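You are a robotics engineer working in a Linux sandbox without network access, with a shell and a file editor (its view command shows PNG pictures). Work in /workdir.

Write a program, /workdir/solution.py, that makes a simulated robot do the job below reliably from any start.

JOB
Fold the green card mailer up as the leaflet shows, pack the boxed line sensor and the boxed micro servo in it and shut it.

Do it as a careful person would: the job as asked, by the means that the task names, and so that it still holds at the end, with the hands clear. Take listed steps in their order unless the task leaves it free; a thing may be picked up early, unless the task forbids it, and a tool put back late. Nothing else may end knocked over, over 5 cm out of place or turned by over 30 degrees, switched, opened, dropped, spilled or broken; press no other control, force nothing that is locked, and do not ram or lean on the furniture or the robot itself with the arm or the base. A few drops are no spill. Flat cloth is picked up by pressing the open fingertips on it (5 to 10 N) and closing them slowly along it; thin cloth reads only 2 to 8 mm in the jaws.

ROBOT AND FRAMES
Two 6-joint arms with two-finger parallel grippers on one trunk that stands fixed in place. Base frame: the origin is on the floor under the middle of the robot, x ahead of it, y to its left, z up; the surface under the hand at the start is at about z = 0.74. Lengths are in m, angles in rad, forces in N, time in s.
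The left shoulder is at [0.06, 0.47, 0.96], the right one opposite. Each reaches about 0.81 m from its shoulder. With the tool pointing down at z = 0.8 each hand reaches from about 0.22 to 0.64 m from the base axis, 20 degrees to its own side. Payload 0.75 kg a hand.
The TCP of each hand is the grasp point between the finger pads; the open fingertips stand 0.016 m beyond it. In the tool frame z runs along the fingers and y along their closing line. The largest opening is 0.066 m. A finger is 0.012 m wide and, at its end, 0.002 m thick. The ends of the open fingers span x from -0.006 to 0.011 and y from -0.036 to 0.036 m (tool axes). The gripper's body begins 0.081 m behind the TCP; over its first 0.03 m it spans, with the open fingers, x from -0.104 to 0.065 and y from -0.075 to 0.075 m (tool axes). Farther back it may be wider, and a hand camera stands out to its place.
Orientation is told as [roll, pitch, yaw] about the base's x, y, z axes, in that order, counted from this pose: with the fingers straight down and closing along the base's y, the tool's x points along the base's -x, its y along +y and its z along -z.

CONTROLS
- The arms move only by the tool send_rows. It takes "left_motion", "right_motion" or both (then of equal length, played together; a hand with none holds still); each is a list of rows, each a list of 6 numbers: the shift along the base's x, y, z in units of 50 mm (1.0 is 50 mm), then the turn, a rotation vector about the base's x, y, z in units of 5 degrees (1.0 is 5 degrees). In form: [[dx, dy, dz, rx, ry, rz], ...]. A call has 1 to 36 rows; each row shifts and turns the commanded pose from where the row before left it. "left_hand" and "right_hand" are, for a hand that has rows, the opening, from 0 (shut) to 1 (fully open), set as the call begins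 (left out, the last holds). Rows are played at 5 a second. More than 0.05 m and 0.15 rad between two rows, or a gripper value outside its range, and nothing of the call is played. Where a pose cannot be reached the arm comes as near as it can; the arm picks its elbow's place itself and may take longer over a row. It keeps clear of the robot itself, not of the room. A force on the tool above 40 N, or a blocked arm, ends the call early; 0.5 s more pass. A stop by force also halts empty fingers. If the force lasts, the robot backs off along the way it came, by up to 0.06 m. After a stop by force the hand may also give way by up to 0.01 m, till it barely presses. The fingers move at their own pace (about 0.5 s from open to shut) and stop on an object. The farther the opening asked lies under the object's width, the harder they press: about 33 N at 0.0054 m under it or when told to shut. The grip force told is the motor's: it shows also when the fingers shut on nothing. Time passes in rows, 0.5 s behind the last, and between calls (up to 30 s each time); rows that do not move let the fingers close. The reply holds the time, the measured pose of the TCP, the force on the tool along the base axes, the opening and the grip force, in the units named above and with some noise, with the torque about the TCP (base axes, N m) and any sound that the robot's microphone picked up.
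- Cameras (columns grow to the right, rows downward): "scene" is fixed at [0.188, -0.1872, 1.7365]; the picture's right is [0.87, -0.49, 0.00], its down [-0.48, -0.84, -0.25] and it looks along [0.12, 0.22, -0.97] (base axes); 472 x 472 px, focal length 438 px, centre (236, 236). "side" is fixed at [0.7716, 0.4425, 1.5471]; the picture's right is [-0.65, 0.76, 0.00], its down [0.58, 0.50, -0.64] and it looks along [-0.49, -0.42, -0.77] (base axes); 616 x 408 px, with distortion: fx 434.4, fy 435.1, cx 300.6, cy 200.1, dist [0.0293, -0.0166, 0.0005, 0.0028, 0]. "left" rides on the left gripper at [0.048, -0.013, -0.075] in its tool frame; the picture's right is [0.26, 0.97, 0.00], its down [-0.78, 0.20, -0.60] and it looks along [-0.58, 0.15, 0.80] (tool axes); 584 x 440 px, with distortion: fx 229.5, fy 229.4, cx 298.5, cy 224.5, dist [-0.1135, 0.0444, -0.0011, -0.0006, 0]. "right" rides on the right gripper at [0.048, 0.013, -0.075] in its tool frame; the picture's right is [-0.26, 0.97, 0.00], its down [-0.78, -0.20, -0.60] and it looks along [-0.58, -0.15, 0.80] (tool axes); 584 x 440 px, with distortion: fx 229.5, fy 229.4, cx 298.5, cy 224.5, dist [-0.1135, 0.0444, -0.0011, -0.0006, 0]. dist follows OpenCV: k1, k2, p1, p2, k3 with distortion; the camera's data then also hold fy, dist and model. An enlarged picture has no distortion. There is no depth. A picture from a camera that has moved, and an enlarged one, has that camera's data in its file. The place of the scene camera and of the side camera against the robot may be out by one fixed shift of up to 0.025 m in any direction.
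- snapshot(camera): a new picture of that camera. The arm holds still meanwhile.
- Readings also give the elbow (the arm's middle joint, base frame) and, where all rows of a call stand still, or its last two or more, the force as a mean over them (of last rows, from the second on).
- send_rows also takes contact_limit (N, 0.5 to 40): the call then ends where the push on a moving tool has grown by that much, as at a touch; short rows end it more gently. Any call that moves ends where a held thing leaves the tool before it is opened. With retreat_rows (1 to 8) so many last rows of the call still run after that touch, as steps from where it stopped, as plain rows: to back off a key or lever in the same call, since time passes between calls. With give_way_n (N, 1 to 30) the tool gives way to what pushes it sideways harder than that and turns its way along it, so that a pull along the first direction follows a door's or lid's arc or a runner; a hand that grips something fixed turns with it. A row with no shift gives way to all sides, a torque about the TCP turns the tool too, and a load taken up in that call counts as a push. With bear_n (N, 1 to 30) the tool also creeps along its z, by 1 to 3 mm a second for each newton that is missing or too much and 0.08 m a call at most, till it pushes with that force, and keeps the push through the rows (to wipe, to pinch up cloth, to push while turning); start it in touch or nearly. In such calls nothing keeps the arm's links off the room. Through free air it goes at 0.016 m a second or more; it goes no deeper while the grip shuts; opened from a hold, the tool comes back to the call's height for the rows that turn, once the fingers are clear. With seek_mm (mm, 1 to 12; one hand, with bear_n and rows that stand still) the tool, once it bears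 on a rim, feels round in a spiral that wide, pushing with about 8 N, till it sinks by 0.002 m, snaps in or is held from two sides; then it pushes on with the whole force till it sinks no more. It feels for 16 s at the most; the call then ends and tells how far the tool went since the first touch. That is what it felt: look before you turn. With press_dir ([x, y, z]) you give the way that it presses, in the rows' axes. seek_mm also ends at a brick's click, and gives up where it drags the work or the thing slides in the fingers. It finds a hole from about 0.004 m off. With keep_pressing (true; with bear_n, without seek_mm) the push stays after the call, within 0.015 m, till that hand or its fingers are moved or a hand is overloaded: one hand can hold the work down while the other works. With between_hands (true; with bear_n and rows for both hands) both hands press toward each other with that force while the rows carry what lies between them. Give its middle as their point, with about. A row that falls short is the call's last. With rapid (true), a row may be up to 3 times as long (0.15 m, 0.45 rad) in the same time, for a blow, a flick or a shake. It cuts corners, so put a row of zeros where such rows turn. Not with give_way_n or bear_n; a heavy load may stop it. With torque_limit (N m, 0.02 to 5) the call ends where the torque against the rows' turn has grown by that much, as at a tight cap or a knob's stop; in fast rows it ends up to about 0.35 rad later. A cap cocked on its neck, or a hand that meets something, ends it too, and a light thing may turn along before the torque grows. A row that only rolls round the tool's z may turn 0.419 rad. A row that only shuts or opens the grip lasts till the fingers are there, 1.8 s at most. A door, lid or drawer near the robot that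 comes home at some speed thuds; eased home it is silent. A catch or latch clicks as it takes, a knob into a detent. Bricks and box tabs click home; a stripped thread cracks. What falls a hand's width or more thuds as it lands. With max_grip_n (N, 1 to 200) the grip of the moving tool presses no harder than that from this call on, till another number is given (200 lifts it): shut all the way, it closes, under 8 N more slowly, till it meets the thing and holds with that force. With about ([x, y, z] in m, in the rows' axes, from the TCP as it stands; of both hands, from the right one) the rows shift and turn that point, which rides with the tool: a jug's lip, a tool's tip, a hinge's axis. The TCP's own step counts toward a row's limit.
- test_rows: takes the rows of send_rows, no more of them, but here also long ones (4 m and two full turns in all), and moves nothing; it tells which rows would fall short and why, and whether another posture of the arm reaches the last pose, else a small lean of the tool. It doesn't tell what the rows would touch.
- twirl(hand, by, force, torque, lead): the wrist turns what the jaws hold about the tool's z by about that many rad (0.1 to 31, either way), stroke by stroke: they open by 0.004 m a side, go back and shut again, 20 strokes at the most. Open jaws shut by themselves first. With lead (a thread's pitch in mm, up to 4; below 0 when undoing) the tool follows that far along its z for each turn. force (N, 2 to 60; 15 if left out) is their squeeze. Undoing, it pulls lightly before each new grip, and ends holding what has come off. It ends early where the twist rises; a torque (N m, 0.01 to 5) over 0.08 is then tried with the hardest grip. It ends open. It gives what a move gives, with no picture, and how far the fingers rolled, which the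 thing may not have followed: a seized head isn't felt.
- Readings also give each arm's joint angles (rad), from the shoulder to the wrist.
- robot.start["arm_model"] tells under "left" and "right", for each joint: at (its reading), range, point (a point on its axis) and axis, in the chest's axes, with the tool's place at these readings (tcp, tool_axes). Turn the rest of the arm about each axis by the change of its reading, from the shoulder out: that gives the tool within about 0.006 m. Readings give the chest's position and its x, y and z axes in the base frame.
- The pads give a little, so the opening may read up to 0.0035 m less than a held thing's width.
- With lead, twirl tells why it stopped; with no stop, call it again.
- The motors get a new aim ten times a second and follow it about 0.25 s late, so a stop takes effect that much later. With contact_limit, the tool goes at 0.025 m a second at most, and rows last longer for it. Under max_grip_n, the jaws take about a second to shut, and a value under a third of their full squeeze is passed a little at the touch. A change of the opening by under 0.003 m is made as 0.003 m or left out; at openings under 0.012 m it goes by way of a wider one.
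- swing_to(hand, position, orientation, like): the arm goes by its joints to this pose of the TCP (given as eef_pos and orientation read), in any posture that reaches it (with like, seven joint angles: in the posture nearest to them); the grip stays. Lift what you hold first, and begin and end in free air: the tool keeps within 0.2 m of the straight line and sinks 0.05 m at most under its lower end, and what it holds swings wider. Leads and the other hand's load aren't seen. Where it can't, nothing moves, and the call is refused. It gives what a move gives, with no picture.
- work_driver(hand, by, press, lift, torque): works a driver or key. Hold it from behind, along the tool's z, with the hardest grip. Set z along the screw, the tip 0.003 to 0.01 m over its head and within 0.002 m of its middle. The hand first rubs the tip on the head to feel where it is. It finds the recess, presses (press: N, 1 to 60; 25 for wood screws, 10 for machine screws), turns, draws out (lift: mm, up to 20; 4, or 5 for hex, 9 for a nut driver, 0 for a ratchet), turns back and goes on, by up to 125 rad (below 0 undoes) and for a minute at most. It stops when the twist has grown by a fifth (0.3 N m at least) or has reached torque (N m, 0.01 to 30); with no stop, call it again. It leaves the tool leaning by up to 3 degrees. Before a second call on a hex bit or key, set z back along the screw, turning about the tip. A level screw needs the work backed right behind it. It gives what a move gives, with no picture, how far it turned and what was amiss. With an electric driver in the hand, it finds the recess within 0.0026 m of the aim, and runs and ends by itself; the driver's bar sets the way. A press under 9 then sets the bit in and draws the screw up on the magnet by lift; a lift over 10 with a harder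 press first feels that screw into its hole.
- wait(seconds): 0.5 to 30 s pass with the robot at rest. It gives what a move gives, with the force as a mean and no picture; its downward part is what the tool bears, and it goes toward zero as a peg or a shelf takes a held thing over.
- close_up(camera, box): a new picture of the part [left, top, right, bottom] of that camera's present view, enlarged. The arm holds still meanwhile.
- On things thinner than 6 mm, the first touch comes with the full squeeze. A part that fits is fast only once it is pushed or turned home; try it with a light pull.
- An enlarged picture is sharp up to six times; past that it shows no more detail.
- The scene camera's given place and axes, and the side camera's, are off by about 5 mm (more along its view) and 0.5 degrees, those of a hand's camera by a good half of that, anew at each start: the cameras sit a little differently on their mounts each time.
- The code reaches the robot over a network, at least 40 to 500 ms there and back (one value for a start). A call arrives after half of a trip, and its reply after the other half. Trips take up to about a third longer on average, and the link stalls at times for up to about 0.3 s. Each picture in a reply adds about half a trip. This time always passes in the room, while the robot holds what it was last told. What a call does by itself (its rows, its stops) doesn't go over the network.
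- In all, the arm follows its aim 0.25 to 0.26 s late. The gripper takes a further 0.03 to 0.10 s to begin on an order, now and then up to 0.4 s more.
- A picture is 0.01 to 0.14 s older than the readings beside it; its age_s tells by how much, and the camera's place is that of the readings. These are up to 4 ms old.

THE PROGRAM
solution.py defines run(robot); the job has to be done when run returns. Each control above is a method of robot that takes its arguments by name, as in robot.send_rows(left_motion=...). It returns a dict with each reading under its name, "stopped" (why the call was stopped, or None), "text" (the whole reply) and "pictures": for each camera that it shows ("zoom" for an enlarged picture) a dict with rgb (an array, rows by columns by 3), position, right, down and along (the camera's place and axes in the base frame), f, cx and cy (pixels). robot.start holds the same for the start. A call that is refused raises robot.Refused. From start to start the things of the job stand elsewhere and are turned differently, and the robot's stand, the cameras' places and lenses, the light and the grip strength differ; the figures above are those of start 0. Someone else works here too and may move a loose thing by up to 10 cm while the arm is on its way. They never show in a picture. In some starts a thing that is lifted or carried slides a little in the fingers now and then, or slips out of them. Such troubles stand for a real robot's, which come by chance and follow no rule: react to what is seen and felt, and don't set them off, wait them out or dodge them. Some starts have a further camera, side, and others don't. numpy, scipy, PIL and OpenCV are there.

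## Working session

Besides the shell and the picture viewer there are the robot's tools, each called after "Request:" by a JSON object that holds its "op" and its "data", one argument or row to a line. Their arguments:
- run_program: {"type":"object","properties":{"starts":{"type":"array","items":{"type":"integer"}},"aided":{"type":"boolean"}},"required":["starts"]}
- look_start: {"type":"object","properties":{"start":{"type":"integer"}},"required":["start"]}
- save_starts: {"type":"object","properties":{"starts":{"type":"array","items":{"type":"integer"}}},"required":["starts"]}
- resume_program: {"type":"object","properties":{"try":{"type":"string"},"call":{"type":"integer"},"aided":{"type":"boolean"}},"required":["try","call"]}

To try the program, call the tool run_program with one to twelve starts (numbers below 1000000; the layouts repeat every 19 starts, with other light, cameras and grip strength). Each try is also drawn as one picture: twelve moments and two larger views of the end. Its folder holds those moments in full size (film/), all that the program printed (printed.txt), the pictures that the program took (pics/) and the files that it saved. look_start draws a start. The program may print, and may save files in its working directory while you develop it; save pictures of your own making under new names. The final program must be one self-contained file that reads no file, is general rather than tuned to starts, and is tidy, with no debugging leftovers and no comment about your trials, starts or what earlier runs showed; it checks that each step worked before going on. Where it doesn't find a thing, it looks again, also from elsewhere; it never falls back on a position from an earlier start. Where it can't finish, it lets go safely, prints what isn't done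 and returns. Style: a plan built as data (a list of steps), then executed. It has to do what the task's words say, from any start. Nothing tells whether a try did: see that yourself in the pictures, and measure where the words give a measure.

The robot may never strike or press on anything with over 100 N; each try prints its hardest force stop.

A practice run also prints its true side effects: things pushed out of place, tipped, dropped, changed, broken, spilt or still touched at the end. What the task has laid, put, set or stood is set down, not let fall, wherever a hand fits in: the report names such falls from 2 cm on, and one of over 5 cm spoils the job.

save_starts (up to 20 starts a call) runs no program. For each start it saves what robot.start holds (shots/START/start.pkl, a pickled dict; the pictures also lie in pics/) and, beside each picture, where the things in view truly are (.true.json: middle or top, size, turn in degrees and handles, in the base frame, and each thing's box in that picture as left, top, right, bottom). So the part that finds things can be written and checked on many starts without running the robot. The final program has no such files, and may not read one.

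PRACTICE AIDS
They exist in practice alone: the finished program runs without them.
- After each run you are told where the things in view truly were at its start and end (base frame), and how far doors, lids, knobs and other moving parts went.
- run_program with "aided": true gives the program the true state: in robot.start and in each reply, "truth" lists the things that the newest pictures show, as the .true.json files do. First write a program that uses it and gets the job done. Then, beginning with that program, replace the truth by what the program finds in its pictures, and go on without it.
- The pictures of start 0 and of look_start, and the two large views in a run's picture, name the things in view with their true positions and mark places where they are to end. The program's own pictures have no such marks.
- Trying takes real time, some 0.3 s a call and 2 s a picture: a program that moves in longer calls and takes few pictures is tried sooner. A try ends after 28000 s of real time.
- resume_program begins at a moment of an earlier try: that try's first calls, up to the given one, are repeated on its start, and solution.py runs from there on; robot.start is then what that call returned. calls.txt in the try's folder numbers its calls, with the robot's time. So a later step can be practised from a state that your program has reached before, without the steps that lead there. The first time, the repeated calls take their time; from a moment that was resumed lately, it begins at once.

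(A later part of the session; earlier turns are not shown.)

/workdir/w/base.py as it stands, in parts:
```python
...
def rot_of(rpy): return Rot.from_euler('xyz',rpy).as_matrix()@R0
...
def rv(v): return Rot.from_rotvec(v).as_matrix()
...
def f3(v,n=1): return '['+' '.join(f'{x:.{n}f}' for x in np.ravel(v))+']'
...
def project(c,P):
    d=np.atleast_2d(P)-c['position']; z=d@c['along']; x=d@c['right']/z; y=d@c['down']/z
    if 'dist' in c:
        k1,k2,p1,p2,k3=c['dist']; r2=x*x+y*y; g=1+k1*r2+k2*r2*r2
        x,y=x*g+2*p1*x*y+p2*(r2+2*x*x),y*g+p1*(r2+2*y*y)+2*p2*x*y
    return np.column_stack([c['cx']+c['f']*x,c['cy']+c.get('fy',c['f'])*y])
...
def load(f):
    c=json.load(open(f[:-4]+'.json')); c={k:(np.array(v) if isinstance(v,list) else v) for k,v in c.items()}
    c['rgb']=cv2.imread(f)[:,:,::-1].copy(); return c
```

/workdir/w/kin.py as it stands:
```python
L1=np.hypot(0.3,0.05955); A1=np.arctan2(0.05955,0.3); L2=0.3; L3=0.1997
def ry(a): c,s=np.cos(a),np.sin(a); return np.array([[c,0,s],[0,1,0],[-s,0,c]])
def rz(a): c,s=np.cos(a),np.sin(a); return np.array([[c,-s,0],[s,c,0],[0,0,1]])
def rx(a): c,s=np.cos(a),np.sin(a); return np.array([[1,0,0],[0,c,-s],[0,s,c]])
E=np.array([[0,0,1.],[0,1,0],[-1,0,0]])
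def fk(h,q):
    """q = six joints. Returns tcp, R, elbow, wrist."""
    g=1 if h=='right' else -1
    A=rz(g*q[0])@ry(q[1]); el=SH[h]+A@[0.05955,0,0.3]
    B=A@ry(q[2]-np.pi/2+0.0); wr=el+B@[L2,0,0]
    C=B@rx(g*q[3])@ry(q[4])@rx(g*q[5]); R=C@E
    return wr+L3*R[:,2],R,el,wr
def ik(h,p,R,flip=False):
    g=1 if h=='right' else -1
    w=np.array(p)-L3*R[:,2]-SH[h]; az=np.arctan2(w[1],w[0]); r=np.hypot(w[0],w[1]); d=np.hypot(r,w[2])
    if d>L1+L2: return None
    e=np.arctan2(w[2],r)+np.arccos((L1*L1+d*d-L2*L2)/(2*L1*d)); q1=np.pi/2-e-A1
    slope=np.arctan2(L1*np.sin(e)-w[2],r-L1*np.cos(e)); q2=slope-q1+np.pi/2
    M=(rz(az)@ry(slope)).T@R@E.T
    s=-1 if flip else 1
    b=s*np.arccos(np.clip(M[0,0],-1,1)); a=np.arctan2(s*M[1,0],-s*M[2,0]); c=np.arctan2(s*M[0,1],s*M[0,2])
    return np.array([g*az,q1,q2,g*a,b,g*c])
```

```bash
cd /workdir; cat > w/model.py <<'EOF'
CARD=0.003
def _mirror(pts): return [(u,-v) for u,v in pts]
def _panels():
    """name -> (parent, hinge point, hinge axis, outline); flat blank, mm, u towards the lid, v to the left."""
    def both(half): return half+_mirror(half)[::-1]
    notch=[(-113.4+11*np.cos(a),11.2*np.sin(a)) for a in np.radians([15,45,70,90])]
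    P={'base':(None,(0,0),(1,0),both([(-54,93.3),(54.1,93.3)])),
       'front':('base',(-54,0),(0,1),both(notch+[(-113.4,91.2),(-54,91.2)])),
       'back':('base',(54.1,0),(0,-1),both([(54.1,91.2),(114.3,91.2)])),
       'lid':('back',(113,0),(0,-1),both([(113,83.3),(218.8,83.3)])),
       'tuck':('lid',(217.4,0),(0,-1),both([(217.4,77.7),(249,77.7),(257.2,76),(264.8,70.9),(269.2,64.1),(270.9,55.8)]))}
    ear=[(57.6,89.9),(57.6,135.8),(61.8,140.3),(95.5,140.2),(109.8,115),(111.2,89.9)]
    side={'outer':('base',93.3,[(-55.6,93.3),(-55.6,153.8),(55.6,153.8),(55.6,93.3)]),
          'top':('outer',152.3,[(-51.5,152.3),(-51.5,159.2),(51.5,159.2),(51.5,152.3)]),
          'inner':('top',159.15,[(-51.4,159.2),(-48.4,216.9),(-40,216.9),(-16,216.9),(16,216.9),(40,216.9),(48.4,216.9),(51.4,159.2)]),
          'fear':('front',89.9,[(-u,v) for u,v in ear]),'bear':('back',89.9,ear),
          'wing':('lid',81.85,[(116.5,81.85),(117.7,90.7),(121.6,99.2),(128,107.6),(137,116.3),(149,125.1),(160.8,132.3),(193.5,132.3),(212.2,81.85)])}
    for s,g in(('L',1),('R',-1)):
        for n,(par,v,pts) in side.items():
            P[s+n]=(s+par if par in side else par,(0,g*v),(g,0),pts if g>0 else _mirror(pts))
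    return {n:(par,np.array([*p,0])*1e-3,np.array([*a,0.]),np.array([(u,v,0) for u,v in pts])*1e-3) for n,(par,p,a,pts) in P.items()}
PANELS=_panels()
def place_panels(pose,fold):
    """pose = (x, y, z of the card's mid-plane, yaw); fold = {panel: degrees}. -> {panel: (R, t)}"""
    out={'base':(rz(pose[3]),np.array(pose[:3],float))}
    for n,(par,p,a,_) in PANELS.items():
        if par:
            R,t=out[par]; H=rv(a*np.radians(fold.get(n,0))); out[n]=(R@H,t+R@(p-H@p))
    return out
def inside(poly,pts):
    x,y=pts[:,0:1],pts[:,1:2]; a=poly; b=np.roll(poly,-1,0)
    with np.errstate(divide='ignore',invalid='ignore'):
        hit=((a[:,1]>y)!=(b[:,1]>y))&(x<a[:,0]+(y-a[:,1])*(b[:,0]-a[:,0])/(b[:,1]-a[:,1]))
    return hit.sum(1)%2==1
def _rim(step=0.004):
    rows=[]
    for n,(_,_,_,poly) in PANELS.items():
        for a,b in zip(poly,np.roll(poly,-1,0)):
            L=np.linalg.norm(b-a); t=(b-a)/L; o=np.array([t[1],-t[0],0])
            if inside(poly,((a+b)/2+3e-4*o)[None])[0]: o=-o
            k=max(1,int((L-0.002)/step))
            for s in (np.arange(k)+0.5)/k:
                p=a+(b-a)*s
                if n[1:]=='inner' and abs(p[1])>0.216 and 0.015<abs(p[0])<0.041: continue
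                rows.append((n,p,t,o))
    names=np.array([r[0] for r in rows]); P,T,O=(np.array([r[i] for r in rows]) for i in(1,2,3))
    free=np.ones(len(P),bool)
    for d in(0.001,0.004,0.007):
        for n in PANELS: free&=~inside(PANELS[n][3],P+d*O)
    return names,P,T,O,free
RIM=_rim()
EOF
cat > w/vis.py <<'EOF'
def sample(img,uv):
    uv=np.asarray(uv,np.float32)-0.5
    return cv2.remap(img,uv[...,0],uv[...,1],cv2.INTER_LINEAR,borderMode=cv2.BORDER_CONSTANT,borderValue=(np.nan,)*3)
def is_green(c):
    return (c[...,1]>1.12*c[...,0]+2)&(c[...,1]>1.04*c[...,2])
def moved(cam,d,about):
    """The camera turned by d[3:] about a point and shifted by d[:3]."""
    Q=rv(d[3:]); c=dict(cam); c['position']=about+Q@(cam['position']-about)+d[:3]
    for k in('right','down','along'): c[k]=Q@cam[k]
    return c
def in_view(cam,P):
    d=P-cam['position']; z=d@cam['along']
    return (z>0.02)&(np.hypot(d@cam['right'],d@cam['down'])<1.9*z)
def find_edges(cam,img,P,T,O,N,reach):
    """For rim points (mid-plane), find the card's outline against the bench along the picture normal."""
    uv=project(cam,P); t=project(cam,P+1e-4*T)-uv; n=np.column_stack([t[:,1],-t[:,0]]); n/=np.linalg.norm(n,axis=1)[:,None]
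    n*=np.sign(((project(cam,P+1e-4*O)-uv)*n).sum(1))[:,None]
    w=((project(cam,P+CARD/2*N)-uv)*n).sum(1)
    Q=P+np.sign(w)[:,None]*CARD/2*N; uv=project(cam,Q)
    facing=((cam['position']-P)*O).sum(1)>0
    gap=np.where(facing,np.round(2*np.abs(w)),0).astype(int).clip(0,20)+3
    m=24; s=np.arange(-reach-m,reach+5); c=sample(img,uv[:,None]+s[None,:,None]*n[:,None])
    red=c[...,0]; k=np.arange(m,m+2*reach+1); i=np.arange(len(P))[:,None]
    step=(red[:,k+1]-red[:,k-1])/(red[:,k+1]+red[:,k-1]+40)
    green=is_green(c); out=c[:,k+3]
    ok=green[i,k[None]-gap[:,None]]&~green[:,k+3]&(out[...,0]>70)&(out[...,0]>out[...,1]*0.93)
    grad=np.nan_to_num(red[:,2:]-red[:,:-2])
    score=np.where(ok&(step>0.05),grad[:,k-1],0)*(1-0.5*np.abs(k-m-reach)/reach)
    j=score.argmax(1); i=i[:,0]; good=score[i,j]>0; j=j+m-1
    a,b,c_=grad[i,j-1],grad[i,j],grad[i,j+1]
    sub=np.clip(0.5*(a-c_)/np.minimum(a-2*b+c_,-1e-3),-1,1)
    return Q[good],n[good],((uv*n).sum(1)+s[j+1]+sub)[good]
def rim_points(pose,fold,panels):
    names,P,T,O,free=RIM; put=place_panels(pose,fold); out=[]
    for n in panels:
        k=(names==n)&free; R,t=put[n]
        out.append((P[k]@R.T+t,T[k]@R.T,O[k]@R.T,np.tile(R[:,2],(k.sum(),1))))
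    return [np.vstack(x) for x in zip(*out)]
def solve(res,x,prior,soft,rounds=4):
    """Robust Gauss-Newton: res(x) in pixels, prior = sigma of x about zero."""
    for _ in range(rounds):
        r=res(x); J=np.column_stack([(res(x+d)-r)/d.sum() for d in np.diag(np.minimum(prior*1e-3,1e-4))])
        w=1/(1+(r/soft)**2); H=(J.T*w)@J/9+np.diag(prior**-2.)
        x=x-np.linalg.solve(H,(J.T*w)@r/9+x/prior**2)
    return x,res(x),np.linalg.inv(H)
def fit_camera(cam,pose,fold,panels,about,prior,reaches=(24,14,8,4,3)):
    img=cv2.GaussianBlur(cam['rgb'].astype(np.float32),(0,0),0.6); pts=rim_points(pose,fold,panels); x=np.zeros(6)
    for reach in reaches:
        c=moved(cam,x,about); k=in_view(c,pts[0])
        if k.sum()<12: return None
        Q,n,d=find_edges(c,img,*[p[k] for p in pts],reach)
        if len(d)<12: return None
        x,r,C=solve(lambda x:(project(moved(cam,x,about),Q)*n).sum(1)-d,x,prior,reach/6)
    return x,r,C,Q
EOF
cat > w/t.py <<'EOF'
for f in('base','kin','model','vis'): exec(open(f'w/{f}.py').read())
import glob,pickle
np.set_printoptions(precision=1,suppress=True,linewidth=150)
D={}
for run,pose in (('010_start7',(0.3552,0.0104,0.7415,0)),('010_start0',(0.3322,-0.0519,0.7415,0.003))):
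  L=[json.loads(l) for l in open(f'runs/{run}/log.jsonl')][1:]
  for h in('left','right'):
    fs=sorted(glob.glob(f'runs/{run}/pics/*_{h}.png'))[1:]; ims=[]; D[run,h]=[]
    for f,l in zip(fs,L):
        c=load(f); p=np.array(l['r'][h+'_eef_pos']); R=rot_of(l['r'][h+'_orientation']); t=p+R@[0.0025,0,0.016]
        o=fit_camera(c,pose,{},list(PANELS),t,np.array([.015]*3+[.07]*3))
        if o is None: print('none'); continue
        x,r,C,Q=o
        D[run,h].append((ik(h,p,R),x,C,r,ik(h,*map(np.array,l['cmd'][h]))))
        if run[-1]=='7' and h=='left': print(x[:3]*1e3,np.degrees(x[3:]),len(r),'%.2f'%np.median(abs(r)),np.sqrt(np.diag(C))[:3]*1e3)
        im=c['rgb'][:,:,::-1].copy()
        for u in project(moved(c,x,t),Q): cv2.circle(im,tuple(u.astype(int)),1,(0,0,255),-1)
        ims.append(im)
    if run[-1]=='7' and h=='left': cv2.imwrite('w/m.png',np.vstack([np.hstack(ims[i:i+3]) for i in(0,3)]))
    X=np.array([d[1] for d in D[run,h]]); print(run,h,X.mean(0)*1e3,X.std(0)*1e3)
pickle.dump(D,open('w/D.pkl','wb'))
EOF
time python3 w/t.py
```

```text
[ 3.5 -2.   4.6] [-3.1  2.9 -1.1] 174 0.11 [0.6 1.1 1.6]
[5.4 1.7 0.7] [-2.3  2.9 -0.4] 106 0.19 [0.6 0.6 1.1]
[ 7.4 14.  -5.9] [0.5 3.2 1.3] 85 0.12 [0.6 0.7 1. ]
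[ 3.5 -1.5  3.4] [-3.   3.  -0.8] 153 0.11 [0.5 0.7 1.5]
[ 4.7 -4.1  5.3] [-3.8  1.7 -0.5] 209 0.07 [0.5 0.8 1. ]
[ 6.6 14.3 -7.1] [1.1 2.7 1.7] 54 0.24 [1.5 1.6 2.2]
[ 5.2  1.  -0.9] [-2.3  2.4 -0.5] 129 0.14 [1.1 0.6 1.4]
[ 2.7  3.8 -2.8] [-1.7  3.1 -0.3] 84 0.18 [1.9 1.1 1.7]
[ 9.4 15.3 -8.6] [1.1 1.1 2.7] 35 0.17 [3.8 2.3 5.7]
[ 6.9 10.1 -5.8] [-0.1  3.3  0.5] 92 0.14 [0.9 0.9 2.7]
[ 2.5 -1.7  2.1] [-3.1  2.8 -1.1] 141 0.10 [0.7 0.5 1.6]
[12.4 19.6 -5. ] [1.8 1.3 3.2] 125 0.08 [1.1 1.8 2.2]
[ 9.7  4.4 -1.5] [-1.2  2.6  0.1] 128 0.10 [0.5 0.7 1. ]
[ 4.5 -1.1  4.2] [-3.   2.9 -1. ] 142 0.12 [0.5 0.8 1.3]
[ 2.3 -2.2  2.2] [-3.1  2.5 -0.9] 204 0.08 [0.7 0.7 1.2]
[10.5 -3.   9.7] [-4.9  0.7 -0.2] 208 0.12 [0.8 0.7 0.7]
[ 3.4 -3.7  2.1] [-1.1  1.5  0.1] 44 0.14 [1.6 2.6 4.4]
[ 6.2  9.1 -5.8] [0.  2.7 1.3] 100 0.09 [1.5 0.8 2.3]
[ 8.7 -1.4  2.3] [-2.9  1.6 -0.1] 149 0.10 [0.6 0.8 1.7]
[ 6.2 -3.1  4.4] [-4.   1.6 -0.6] 143 0.13 [0.9 0.6 1.4]
[ 8.3 -3.8  6. ] [-4.5  0.8 -0.3] 130 0.11 [0.9 0.5 1.2]
[ 3.3  0.1 -1.4] [-2.6  2.3 -0.2] 75 0.23 [1.  1.  1.9]
[ 7.9 -2.1  3.1] [-3.1  1.1 -0.2] 165 0.08 [0.7 1.  1.4]
[ 9.3 -7.1  9. ] [-4.4  0.5  0.5] 238 0.07 [0.6 0.6 0.8]
[ 4.2 -2.8  1.2] [-2.9  2.5  0.1] 217 0.11 [0.5 0.6 0.8]
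[ 5.9 -0.8  3. ] [-2.6  2.8 -0.5] 135 0.11 [0.4 0.8 1.4]
010_start7 left [  6.2   2.    0.7 -37.4  37.9   1.7] [ 2.7  7.   4.8 31.7 14.9 18.8]
010_start7 right [ -1.8  -6.2   4.4  32.   11.8 -42.4] [4.1 3.5 2.9 7.7 9.4 9. ]
010_start0 left [  2.3  -0.3   3.9 -42.5  21.3 124.3] [ 4.3  3.5  3.2 36.5 16.1 39. ]
010_start0 right [  3.7  -1.6   0.  -31.   -7.2  25.8] [2.8 2.3 2.5 4.8 6.8 5.7]
real	0m3.088s
user	0m3.016s
sys	0m0.159s
```

View /workdir/w/m.png

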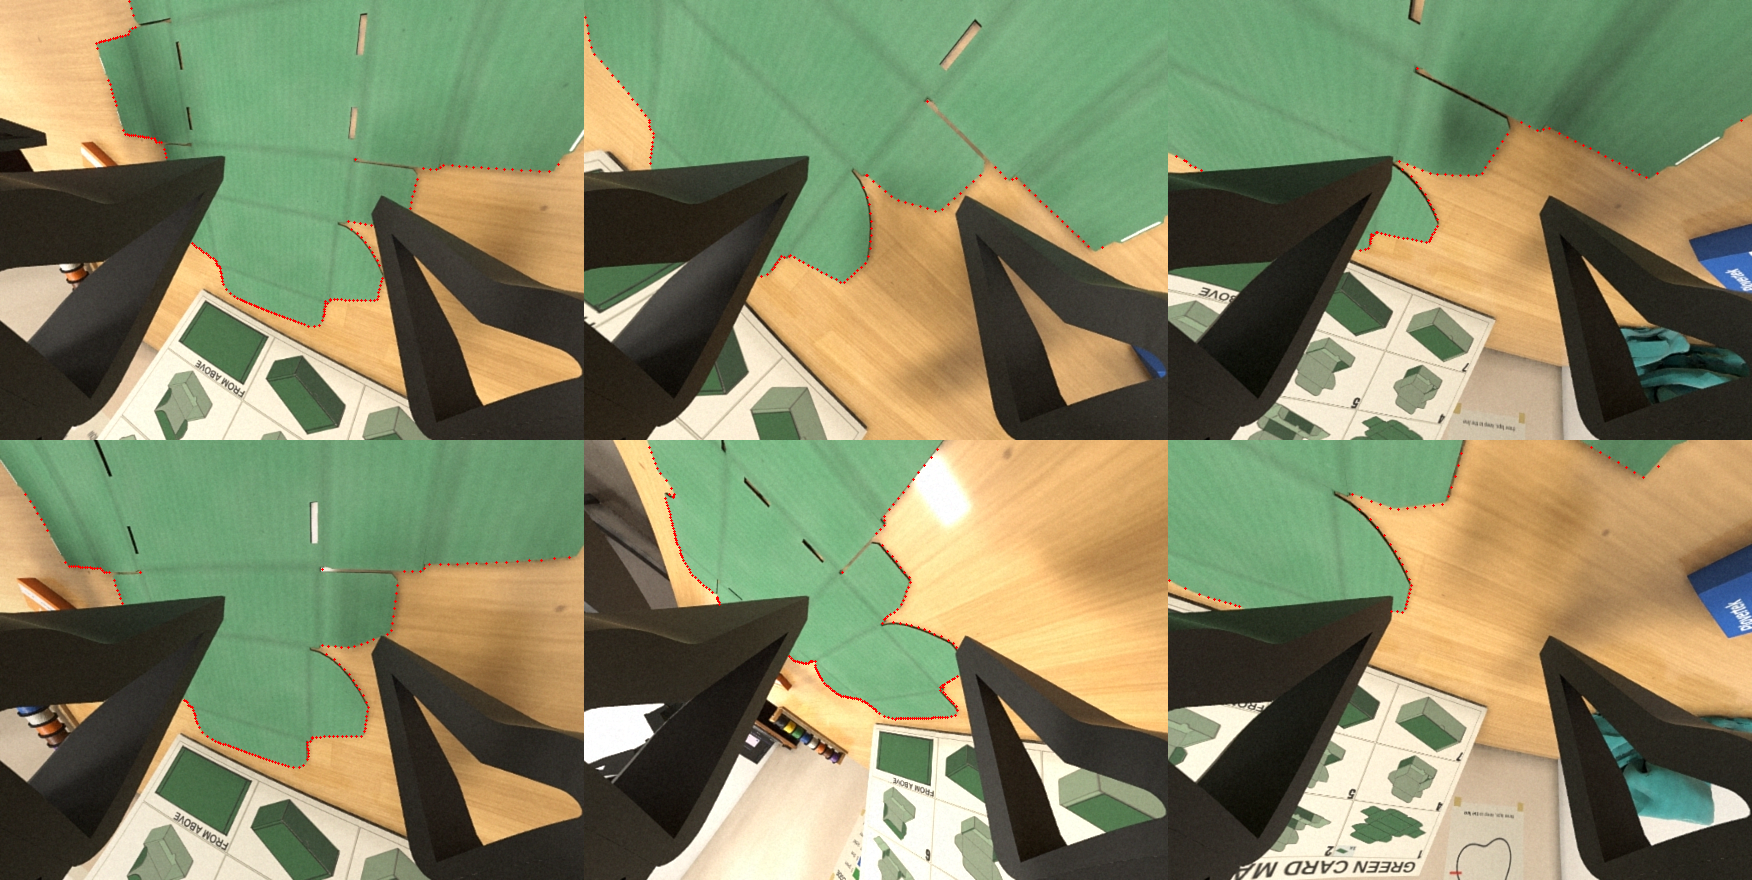

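```bash
cd /workdir; cat > w/t.py <<'EOF'
for f in('base','kin','model','vis'): exec(open(f'w/{f}.py').read())
import glob,pickle
np.set_printoptions(precision=1,suppress=True,linewidth=170)
D=pickle.load(open('w/D.pkl','rb'))
TIP=np.array([0.0025,0,0.016])
def jac(h,q):
    p,R=fk(h,q)[:2]; p=p+R@TIP; J=np.zeros((6,6))
    for j in range(6):
        d=np.zeros(6); d[j]=1e-6; p2,R2=fk(h,q+d)[:2]; J[:3,j]=(p2+R2@TIP-p)/1e-6; J[3:,j]=Rot.from_matrix(R2@R.T).as_rotvec()/1e-6
    return J
def grav(h,q):
    F=np.zeros(6)
    def zs(q):
        p,R,el,wr=fk(h,q); return 9.81*(1.0*el[2]+0.7*wr[2]+0.9*(p-0.12*R[:,2]-0.01*R[:,0])[2])
    for j in range(6):
        d=np.zeros(6); d[j]=1e-5; F[j]=(zs(q+d)-zs(q-d))/2e-5
    return F
for (run,h),d in D.items():
  for mode in('off','off+grav','off+grav+lash','off+grav+lash+sign'):
    A=[];Y=[];W=[]; qp=None
    for q,x,C,r,qc in d:
        J=jac(h,q); R=fk(h,q)[1]; M=np.zeros((6,6)); M[:3,:3]=R; M[3:,3:]=R; g=grav(h,q)
        s=np.tanh((qc-qp)/0.02) if qp is not None else np.zeros(6); qp=qc
        A.append(np.hstack([J,M,J*g*('grav' in mode),J*s*('lash' in mode),J*np.tanh(g/0.1)*('sign' in mode),np.eye(6)[:,[0,1,2,5]]])); Y.append(x)
        W.append(np.linalg.cholesky(np.linalg.inv(C/9+np.diag([3e-4]*3+[1e-3]*3)**2)).T)
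    pr=np.r_[[.05]*6,[.004]*3,[.005]*3,[.02]*6,[.01]*6,[.01]*6,[.0005]*3,.002]
    w=np.ones(len(A))
    for it in range(8):
        AA=np.vstack([k*u@a for k,u,a in zip(w,W,A)]+[np.diag(1/pr)]); YY=np.concatenate([k*u@y for k,u,y in zip(w,W,Y)]+[0*pr])
        c=np.linalg.lstsq(AA,YY,rcond=None)[0]
        res=np.array([y-a@c for a,y in zip(A,Y)]); w=1/np.sqrt(1+np.array([np.sum((u@r)**2) for u,r in zip(W,res)])/30)
    print(run[4:],h[0],mode,'medres',np.median(abs(res),0)*1e3,'off',f3(c[:6]*1e3,0),'mount',f3(c[6:12]*1e3,0),'g',f3(c[12:18]*1e3),'lash',f3(c[18:24]*1e3),'sg',f3(c[24:30]*1e3))
EOF
python3 w/t.py
```

```text
start7 l off medres [0.2 0.4 0.6 1.8 1.9 0.8] off [-29 3 -11 83 40 -68] mount [-2 -1 4 2 2 1] g [0.0 -0.0 -0.0 -0.0 0.0 0.0] lash [-0.0 -0.0 0.0 0.0 0.0 -0.0] sg [-0.0 0.0 -0.0 -0.0 -0.0 -0.0]
start7 l off+grav medres [0.1 0.4 0.6 1.5 2.6 0.7] off [-29 8 -9 83 42 -67] mount [-2 -1 3 2 1 1] g [0.0 0.2 1.7 0.6 2.8 -3.4] lash [0.0 -0.0 0.0 0.0 -0.0 -0.0] sg [0.0 0.0 0.0 0.0 -0.0 -0.0]
start7 l off+grav+lash medres [0.2 0.4 0.6 1.6 2.4 0.8] off [-29 9 -10 83 42 -68] mount [-2 -1 3 2 1 1] g [-0.0 0.3 1.5 -0.8 0.8 -2.1] lash [-0.2 0.2 0.6 0.4 0.6 -0.2] sg [-0.0 -0.0 0.0 0.0 0.0 -0.0]
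start7 l off+grav+lash+sign medres [0.2 0.3 0.6 1.6 2.5 0.6] off [-29 9 -9 83 42 -68] mount [-2 -1 3 2 1 1] g [-0.0 0.2 1.5 -5.7 1.2 0.1] lash [-0.2 0.2 0.5 0.5 0.6 -0.2] sg [-0.0 -0.3 0.4 1.3 0.0 0.2]
start7 r off medres [0.2 0.2 0.2 1.  1.2 0.6] off [-21 -5 5 57 -9 -15] mount [5 -1 -4 5 -4 -0] g [-0.0 0.0 -0.0 0.0 0.0 0.0] lash [0.0 0.0 0.0 -0.0 -0.0 -0.0] sg [0.0 0.0 -0.0 0.0 0.0 -0.0]
start7 r off+grav medres [0.2 0.2 0.2 1.2 1.1 0.6] off [-21 -10 10 57 -9 -16] mount [5 -0 -4 5 -4 -0] g [-0.0 -0.5 1.0 0.9 -0.5 4.8] lash [-0.0 -0.0 0.0 0.0 0.0 0.0] sg [0.0 -0.0 0.0 0.0 0.0 0.0]
start7 r off+grav+lash medres [0.2 0.2 0.3 1.1 0.9 0.7] off [-21 -11 11 57 -8 -16] mount [5 -0 -4 5 -4 -0] g [0.0 -0.6 1.3 0.3 -0.6 3.2] lash [0.1 -0.1 0.1 -0.0 0.3 -0.0] sg [0.0 0.0 0.0 0.0 0.0 -0.0]
start7 r off+grav+lash+sign medres [0.2 0.2 0.2 1.  1.1 0.6] off [-21 -10 11 57 -8 -16] mount [5 -0 -4 5 -4 -0] g [-0.0 -0.5 1.4 3.3 4.1 0.7] lash [0.1 -0.1 0.1 -0.1 0.3 -0.1] sg [0.0 0.4 -0.4 -0.8 -1.2 -0.2]
start0 l off medres [0.3 0.7 0.4 1.6 2.1 1.6] off [-6 -13 17 33 -41 113] mount [0 1 -3 5 -1 -1] g [-0.0 -0.0 0.0 -0.0 0.0 -0.0] lash [-0.0 -0.0 0.0 0.0 -0.0 -0.0] sg [-0.0 0.0 -0.0 -0.0 0.0 0.0]
start0 l off+grav medres [0.3 0.7 0.5 1.7 2.3 1.7] off [-6 -20 19 33 -41 113] mount [0 1 -3 5 -0 -1] g [0.0 -0.6 0.1 0.9 1.7 6.6] lash [0.0 -0.0 0.0 0.0 0.0 0.0] sg [0.0 0.0 -0.0 0.0 0.0 -0.0]
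start0 l off+grav+lash medres [0.3 0.7 0.5 1.4 2.3 1.6] off [-6 -21 20 33 -41 113] mount [0 0 -3 5 -0 -1] g [0.0 -0.7 0.2 -2.6 0.8 8.9] lash [0.0 0.1 0.1 0.9 0.0 -0.5] sg [0.0 0.0 0.0 -0.0 -0.0 0.0]
start0 l off+grav+lash+sign medres [0.3 0.8 0.5 1.5 2.3 1.6] off [-6 -20 19 33 -42 113] mount [0 1 -3 5 -0 -1] g [-0.0 -0.7 0.4 -8.2 7.9 1.6] lash [-0.0 0.1 -0.0 1.0 -0.1 -0.5] sg [0.0 0.8 -0.8 1.9 -1.3 4.2]
start0 r off medres [0.2 0.3 0.3 1.7 0.9 1.3] off [8 5 -1 -38 10 5] mount [-4 -2 -1 4 -3 0] g [-0.0 -0.0 -0.0 -0.0 -0.0 0.0] lash [-0.0 -0.0 0.0 -0.0 -0.0 0.0] sg [0.0 0.0 0.0 0.0 -0.0 0.0]
start0 r off+grav medres [0.2 0.2 0.3 1.6 1.1 1.3] off [8 10 0 -38 11 4] mount [-4 -2 -1 5 -2 0] g [0.0 0.4 0.7 -0.0 1.1 -19.2] lash [0.0 -0.0 0.0 0.0 0.0 -0.0] sg [0.0 0.0 -0.0 -0.0 0.0 -0.0]
start0 r off+grav+lash medres [0.2 0.2 0.3 1.7 1.  1.6] off [8 11 -2 -38 11 4] mount [-4 -2 -1 5 -3 0] g [-0.0 0.4 0.4 0.9 0.7 -22.0] lash [-0.2 0.0 0.1 -0.6 -0.0 -0.7] sg [-0.0 0.0 0.0 0.0 -0.0 -0.0]
start0 r off+grav+lash+sign medres [0.1 0.2 0.3 1.7 0.9 1.4] off [8 10 -1 -38 11 4] mount [-4 -2 -1 5 -2 0] g [0.0 0.4 0.5 -0.8 -1.4 -2.8] lash [-0.2 -0.0 0.1 -0.8 0.0 -0.8] sg [0.0 -0.4 0.1 -0.0 0.4 -6.0]
```

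```bash
cd /workdir
cat > w/t.py <<'EOF'
for f in('base','kin','model','vis'): exec(open(f'w/{f}.py').read())
import pickle
res=2.5
U,V=np.meshgrid(np.arange(900,100,-res),np.arange(600,-600,-res),indexing='ij')
ims=[]
for s,cam,z in [(0,'scene',.74),(0,'side',.74),(14,'scene',.74),(12,'scene',.74),(10,'scene',.74),(11,'scene',.74),(17,'scene',.74),(15,'scene',.74),(2,'scene',.74),(0,'scene',.80),(0,'side',.80),(7,'scene',.80)]:
    c=pickle.load(open(f'shots/{s}/start.pkl','rb'))['pictures'][cam]
    P=np.stack([U/1e3,V/1e3,0*U+z],-1).reshape(-1,3); uv=project(c,P).reshape(U.shape+(2,)).astype('f4')
    im=cv2.remap(c['rgb'][:,:,::-1],uv[...,0],uv[...,1],cv2.INTER_LINEAR)
    for x in range(200,900,100):
        y=int((900-x)/res); im[y,::4]=(0,0,255); cv2.putText(im,str(x),(0,y),0,0.35,(0,255,255))
    for v in range(-400,500,200): im[::4,int((600-v)/res)]=(0,0,255)
    cv2.putText(im,f'{s} {cam} {z}',(30,12),0,0.5,(0,255,255)); ims.append(im)
cv2.imwrite('w/m.png',np.vstack([np.hstack(ims[i:i+3]) for i in(0,3,6,9)]))
EOF
python3 w/t.py
```

```text
(no output)
```

View /workdir/w/m.png

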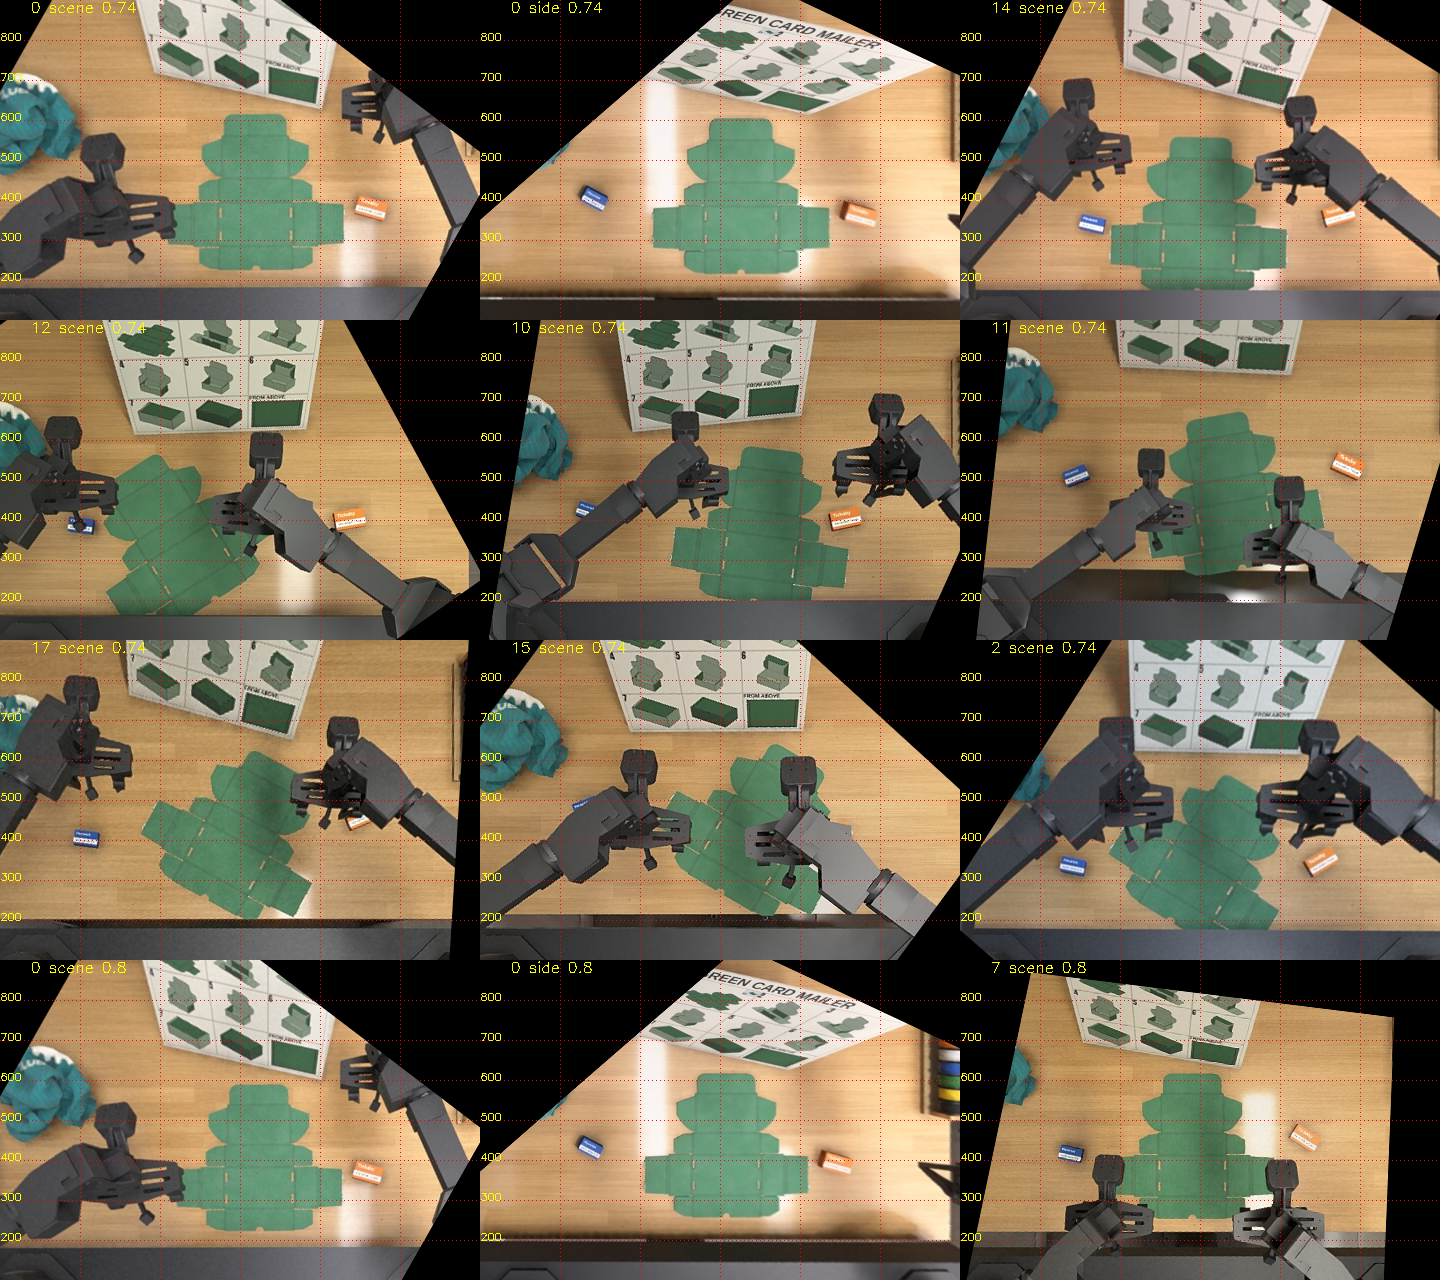

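```bash
cd /workdir
cat >> w/kin.py <<'EOF'
TIP=np.array([0.0036,0,0.0156])
def jac(h,q):
    """Jacobian of the fingertip."""
    p,R=fk(h,q)[:2]; p=p+R@TIP; J=np.zeros((6,6))
    for j in range(6):
        d=np.zeros(6); d[j]=1e-6; p2,R2=fk(h,q+d)[:2]; D=R2@R.T
        J[:3,j]=(p2+R2@TIP-p)/1e-6; J[3:,j]=np.array([D[2,1],D[0,2],D[1,0]])/1e-6
    return J
EOF
cat > w/t.py <<'EOF'
for f in('base','kin'): exec(open(f'w/{f}.py').read())
np.set_printoptions(precision=1,suppress=True,linewidth=150)
def grav(h,q):
    F=np.zeros(6)
    def zs(q):
        p,R,el,wr=fk(h,q); return 9.81*(1.0*el[2]+0.7*wr[2]+0.9*(p-0.12*R[:,2]-0.01*R[:,0])[2])
    for j in range(6):
        d=np.zeros(6); d[j]=1e-5; F[j]=(zs(q+d)-zs(q-d))/2e-5
    return F
for run in ('010_start7','010_start0'):
  L=[json.loads(l) for l in open(f'runs/{run}/log.jsonl')]
  for h in('left','right'):
    qc=np.array([ik(h,*map(np.array,d['cmd'][h])) for d in L])
    Y=[]
    for d in L[1:]:
        R=rot_of(d['r'][h+'_orientation']); Rc=np.array(d['cmd'][h][1])
        Y.append(np.r_[np.array(d['r'][h+'_eef_pos'])+R@TIP-d['cmd'][h][0]-Rc@TIP,Rot.from_matrix(R@Rc.T).as_rotvec()])
    Y=np.array(Y); dq=np.diff(qc,axis=0); w=np.array([1,1,1,.2,.2,.2])
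    for mode in(0,1,2):
        A=np.array([np.hstack([np.eye(6)*(mode!=2),jac(h,q)*np.tanh(d/0.015),jac(h,q)*(mode==2),jac(h,q)*grav(h,q)*(mode>0)]) for q,d in zip(qc[1:],dq)])
        AA=np.vstack([(A*w[:,None]).reshape(-1,24),np.eye(24)*0.05]); c=np.linalg.lstsq(AA,np.r_[(Y*w).ravel(),np.zeros(24)],rcond=None)[0]
        print(run[4:],h[0],mode,'sd',Y.std(0)[:3]*1e3,'res',(Y-A@c).std(0)*1e3,'cart',f3(c[:6]*1e3,0),'fr',f3(c[6:12]*1e3,0),'jb',f3(c[12:18]*1e3,0),'g',f3(c[18:]*1e3,0))
EOF
python3 w/t.py
```

```text
start7 l 0 sd [2.  2.6 3.5] res [ 0.9  1.2  2.1  5.3 10.2  6.7] cart [-4 3 -3 -1 13 0] fr [-6 -8 -4 -1 -1 -7] jb [0 0 0 0 0 0] g [0 0 0 0 0 0]
start7 l 1 sd [2.  2.6 3.5] res [1.  1.  1.3 5.  9.9 6.2] cart [-0 1 7 -13 -5 -0] fr [-5 -11 -4 -2 -0 -6] jb [0 -0 0 0 -0 -0] g [0 -2 -0 8 -2 -11]
start7 l 2 sd [2.  2.6 3.5] res [ 0.9  1.1  1.3  5.1 10.4  6. ] cart [0 0 0 0 0 0] fr [-5 -10 -4 -2 1 -5] jb [-2 -25 2 8 -3 -6] g [-0 -3 -3 11 1 -5]
start7 r 0 sd [2.1 2.3 4.4] res [1.  1.  1.6 4.8 8.9 6.4] cart [-4 -3 -4 0 15 2] fr [-5 -11 -5 -0 1 -6] jb [0 0 0 0 0 0] g [0 0 0 0 0 0]
start7 r 1 sd [2.1 2.3 4.4] res [0.9 0.8 1.1 4.2 8.8 6.1] cart [-0 0 7 13 -4 2] fr [-4 -12 -4 -1 1 -6] jb [0 -0 -0 0 0 0] g [-0 -2 -2 -0 8 -7]
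start7 r 2 sd [2.1 2.3 4.4] res [0.9 0.9 1.1 3.8 9.7 5.9] cart [0 0 0 0 0 0] fr [-5 -11 -5 -1 2 -5] jb [-1 -27 30 9 -1 -7] g [-0 -3 3 5 12 -6]
start0 l 0 sd [2.3 2.1 3.6] res [0.9 1.  2.  5.  9.2 5.3] cart [-5 4 -2 -2 16 -0] fr [-5 -9 -6 -2 -2 -7] jb [0 0 0 0 0 0] g [0 0 0 0 0 0]
start0 l 1 sd [2.3 2.1 3.6] res [0.9 0.8 1.2 4.6 8.8 4.9] cart [-1 1 8 -15 -3 -1] fr [-5 -12 -6 -3 -1 -7] jb [0 -0 0 0 0 -0] g [0 -2 -1 4 -6 -10]
start0 l 2 sd [2.3 2.1 3.6] res [1.  1.  1.3 4.6 9.7 5.2] cart [0 0 0 0 0 0] fr [-4 -11 -5 -3 -0 -6] jb [-3 -21 -3 9 -1 -8] g [-0 -2 -6 6 -2 -6]
start0 r 0 sd [2.3 3.  4.4] res [0.7 1.2 1.5 7.5 6.1 5.9] cart [-3 -3 -3 -6 8 -1] fr [-6 -12 -7 1 1 -6] jb [0 0 0 0 0 0] g [0 0 0 0 0 0]
start0 r 1 sd [2.3 3.  4.4] res [0.9 1.  1.1 6.7 5.4 5.1] cart [0 -0 5 4 -7 -1] fr [-5 -12 -6 -1 1 -5] jb [-0 0 0 -0 0 -0] g [-0 -1 -2 15 11 -13]
start0 r 2 sd [2.3 3.  4.4] res [0.8 1.  1.2 6.4 5.6 4.6] cart [0 0 0 0 0 0] fr [-5 -12 -7 -1 1 -5] jb [-0 -19 11 0 -4 -0] g [-0 -2 -1 22 6 -8]
```

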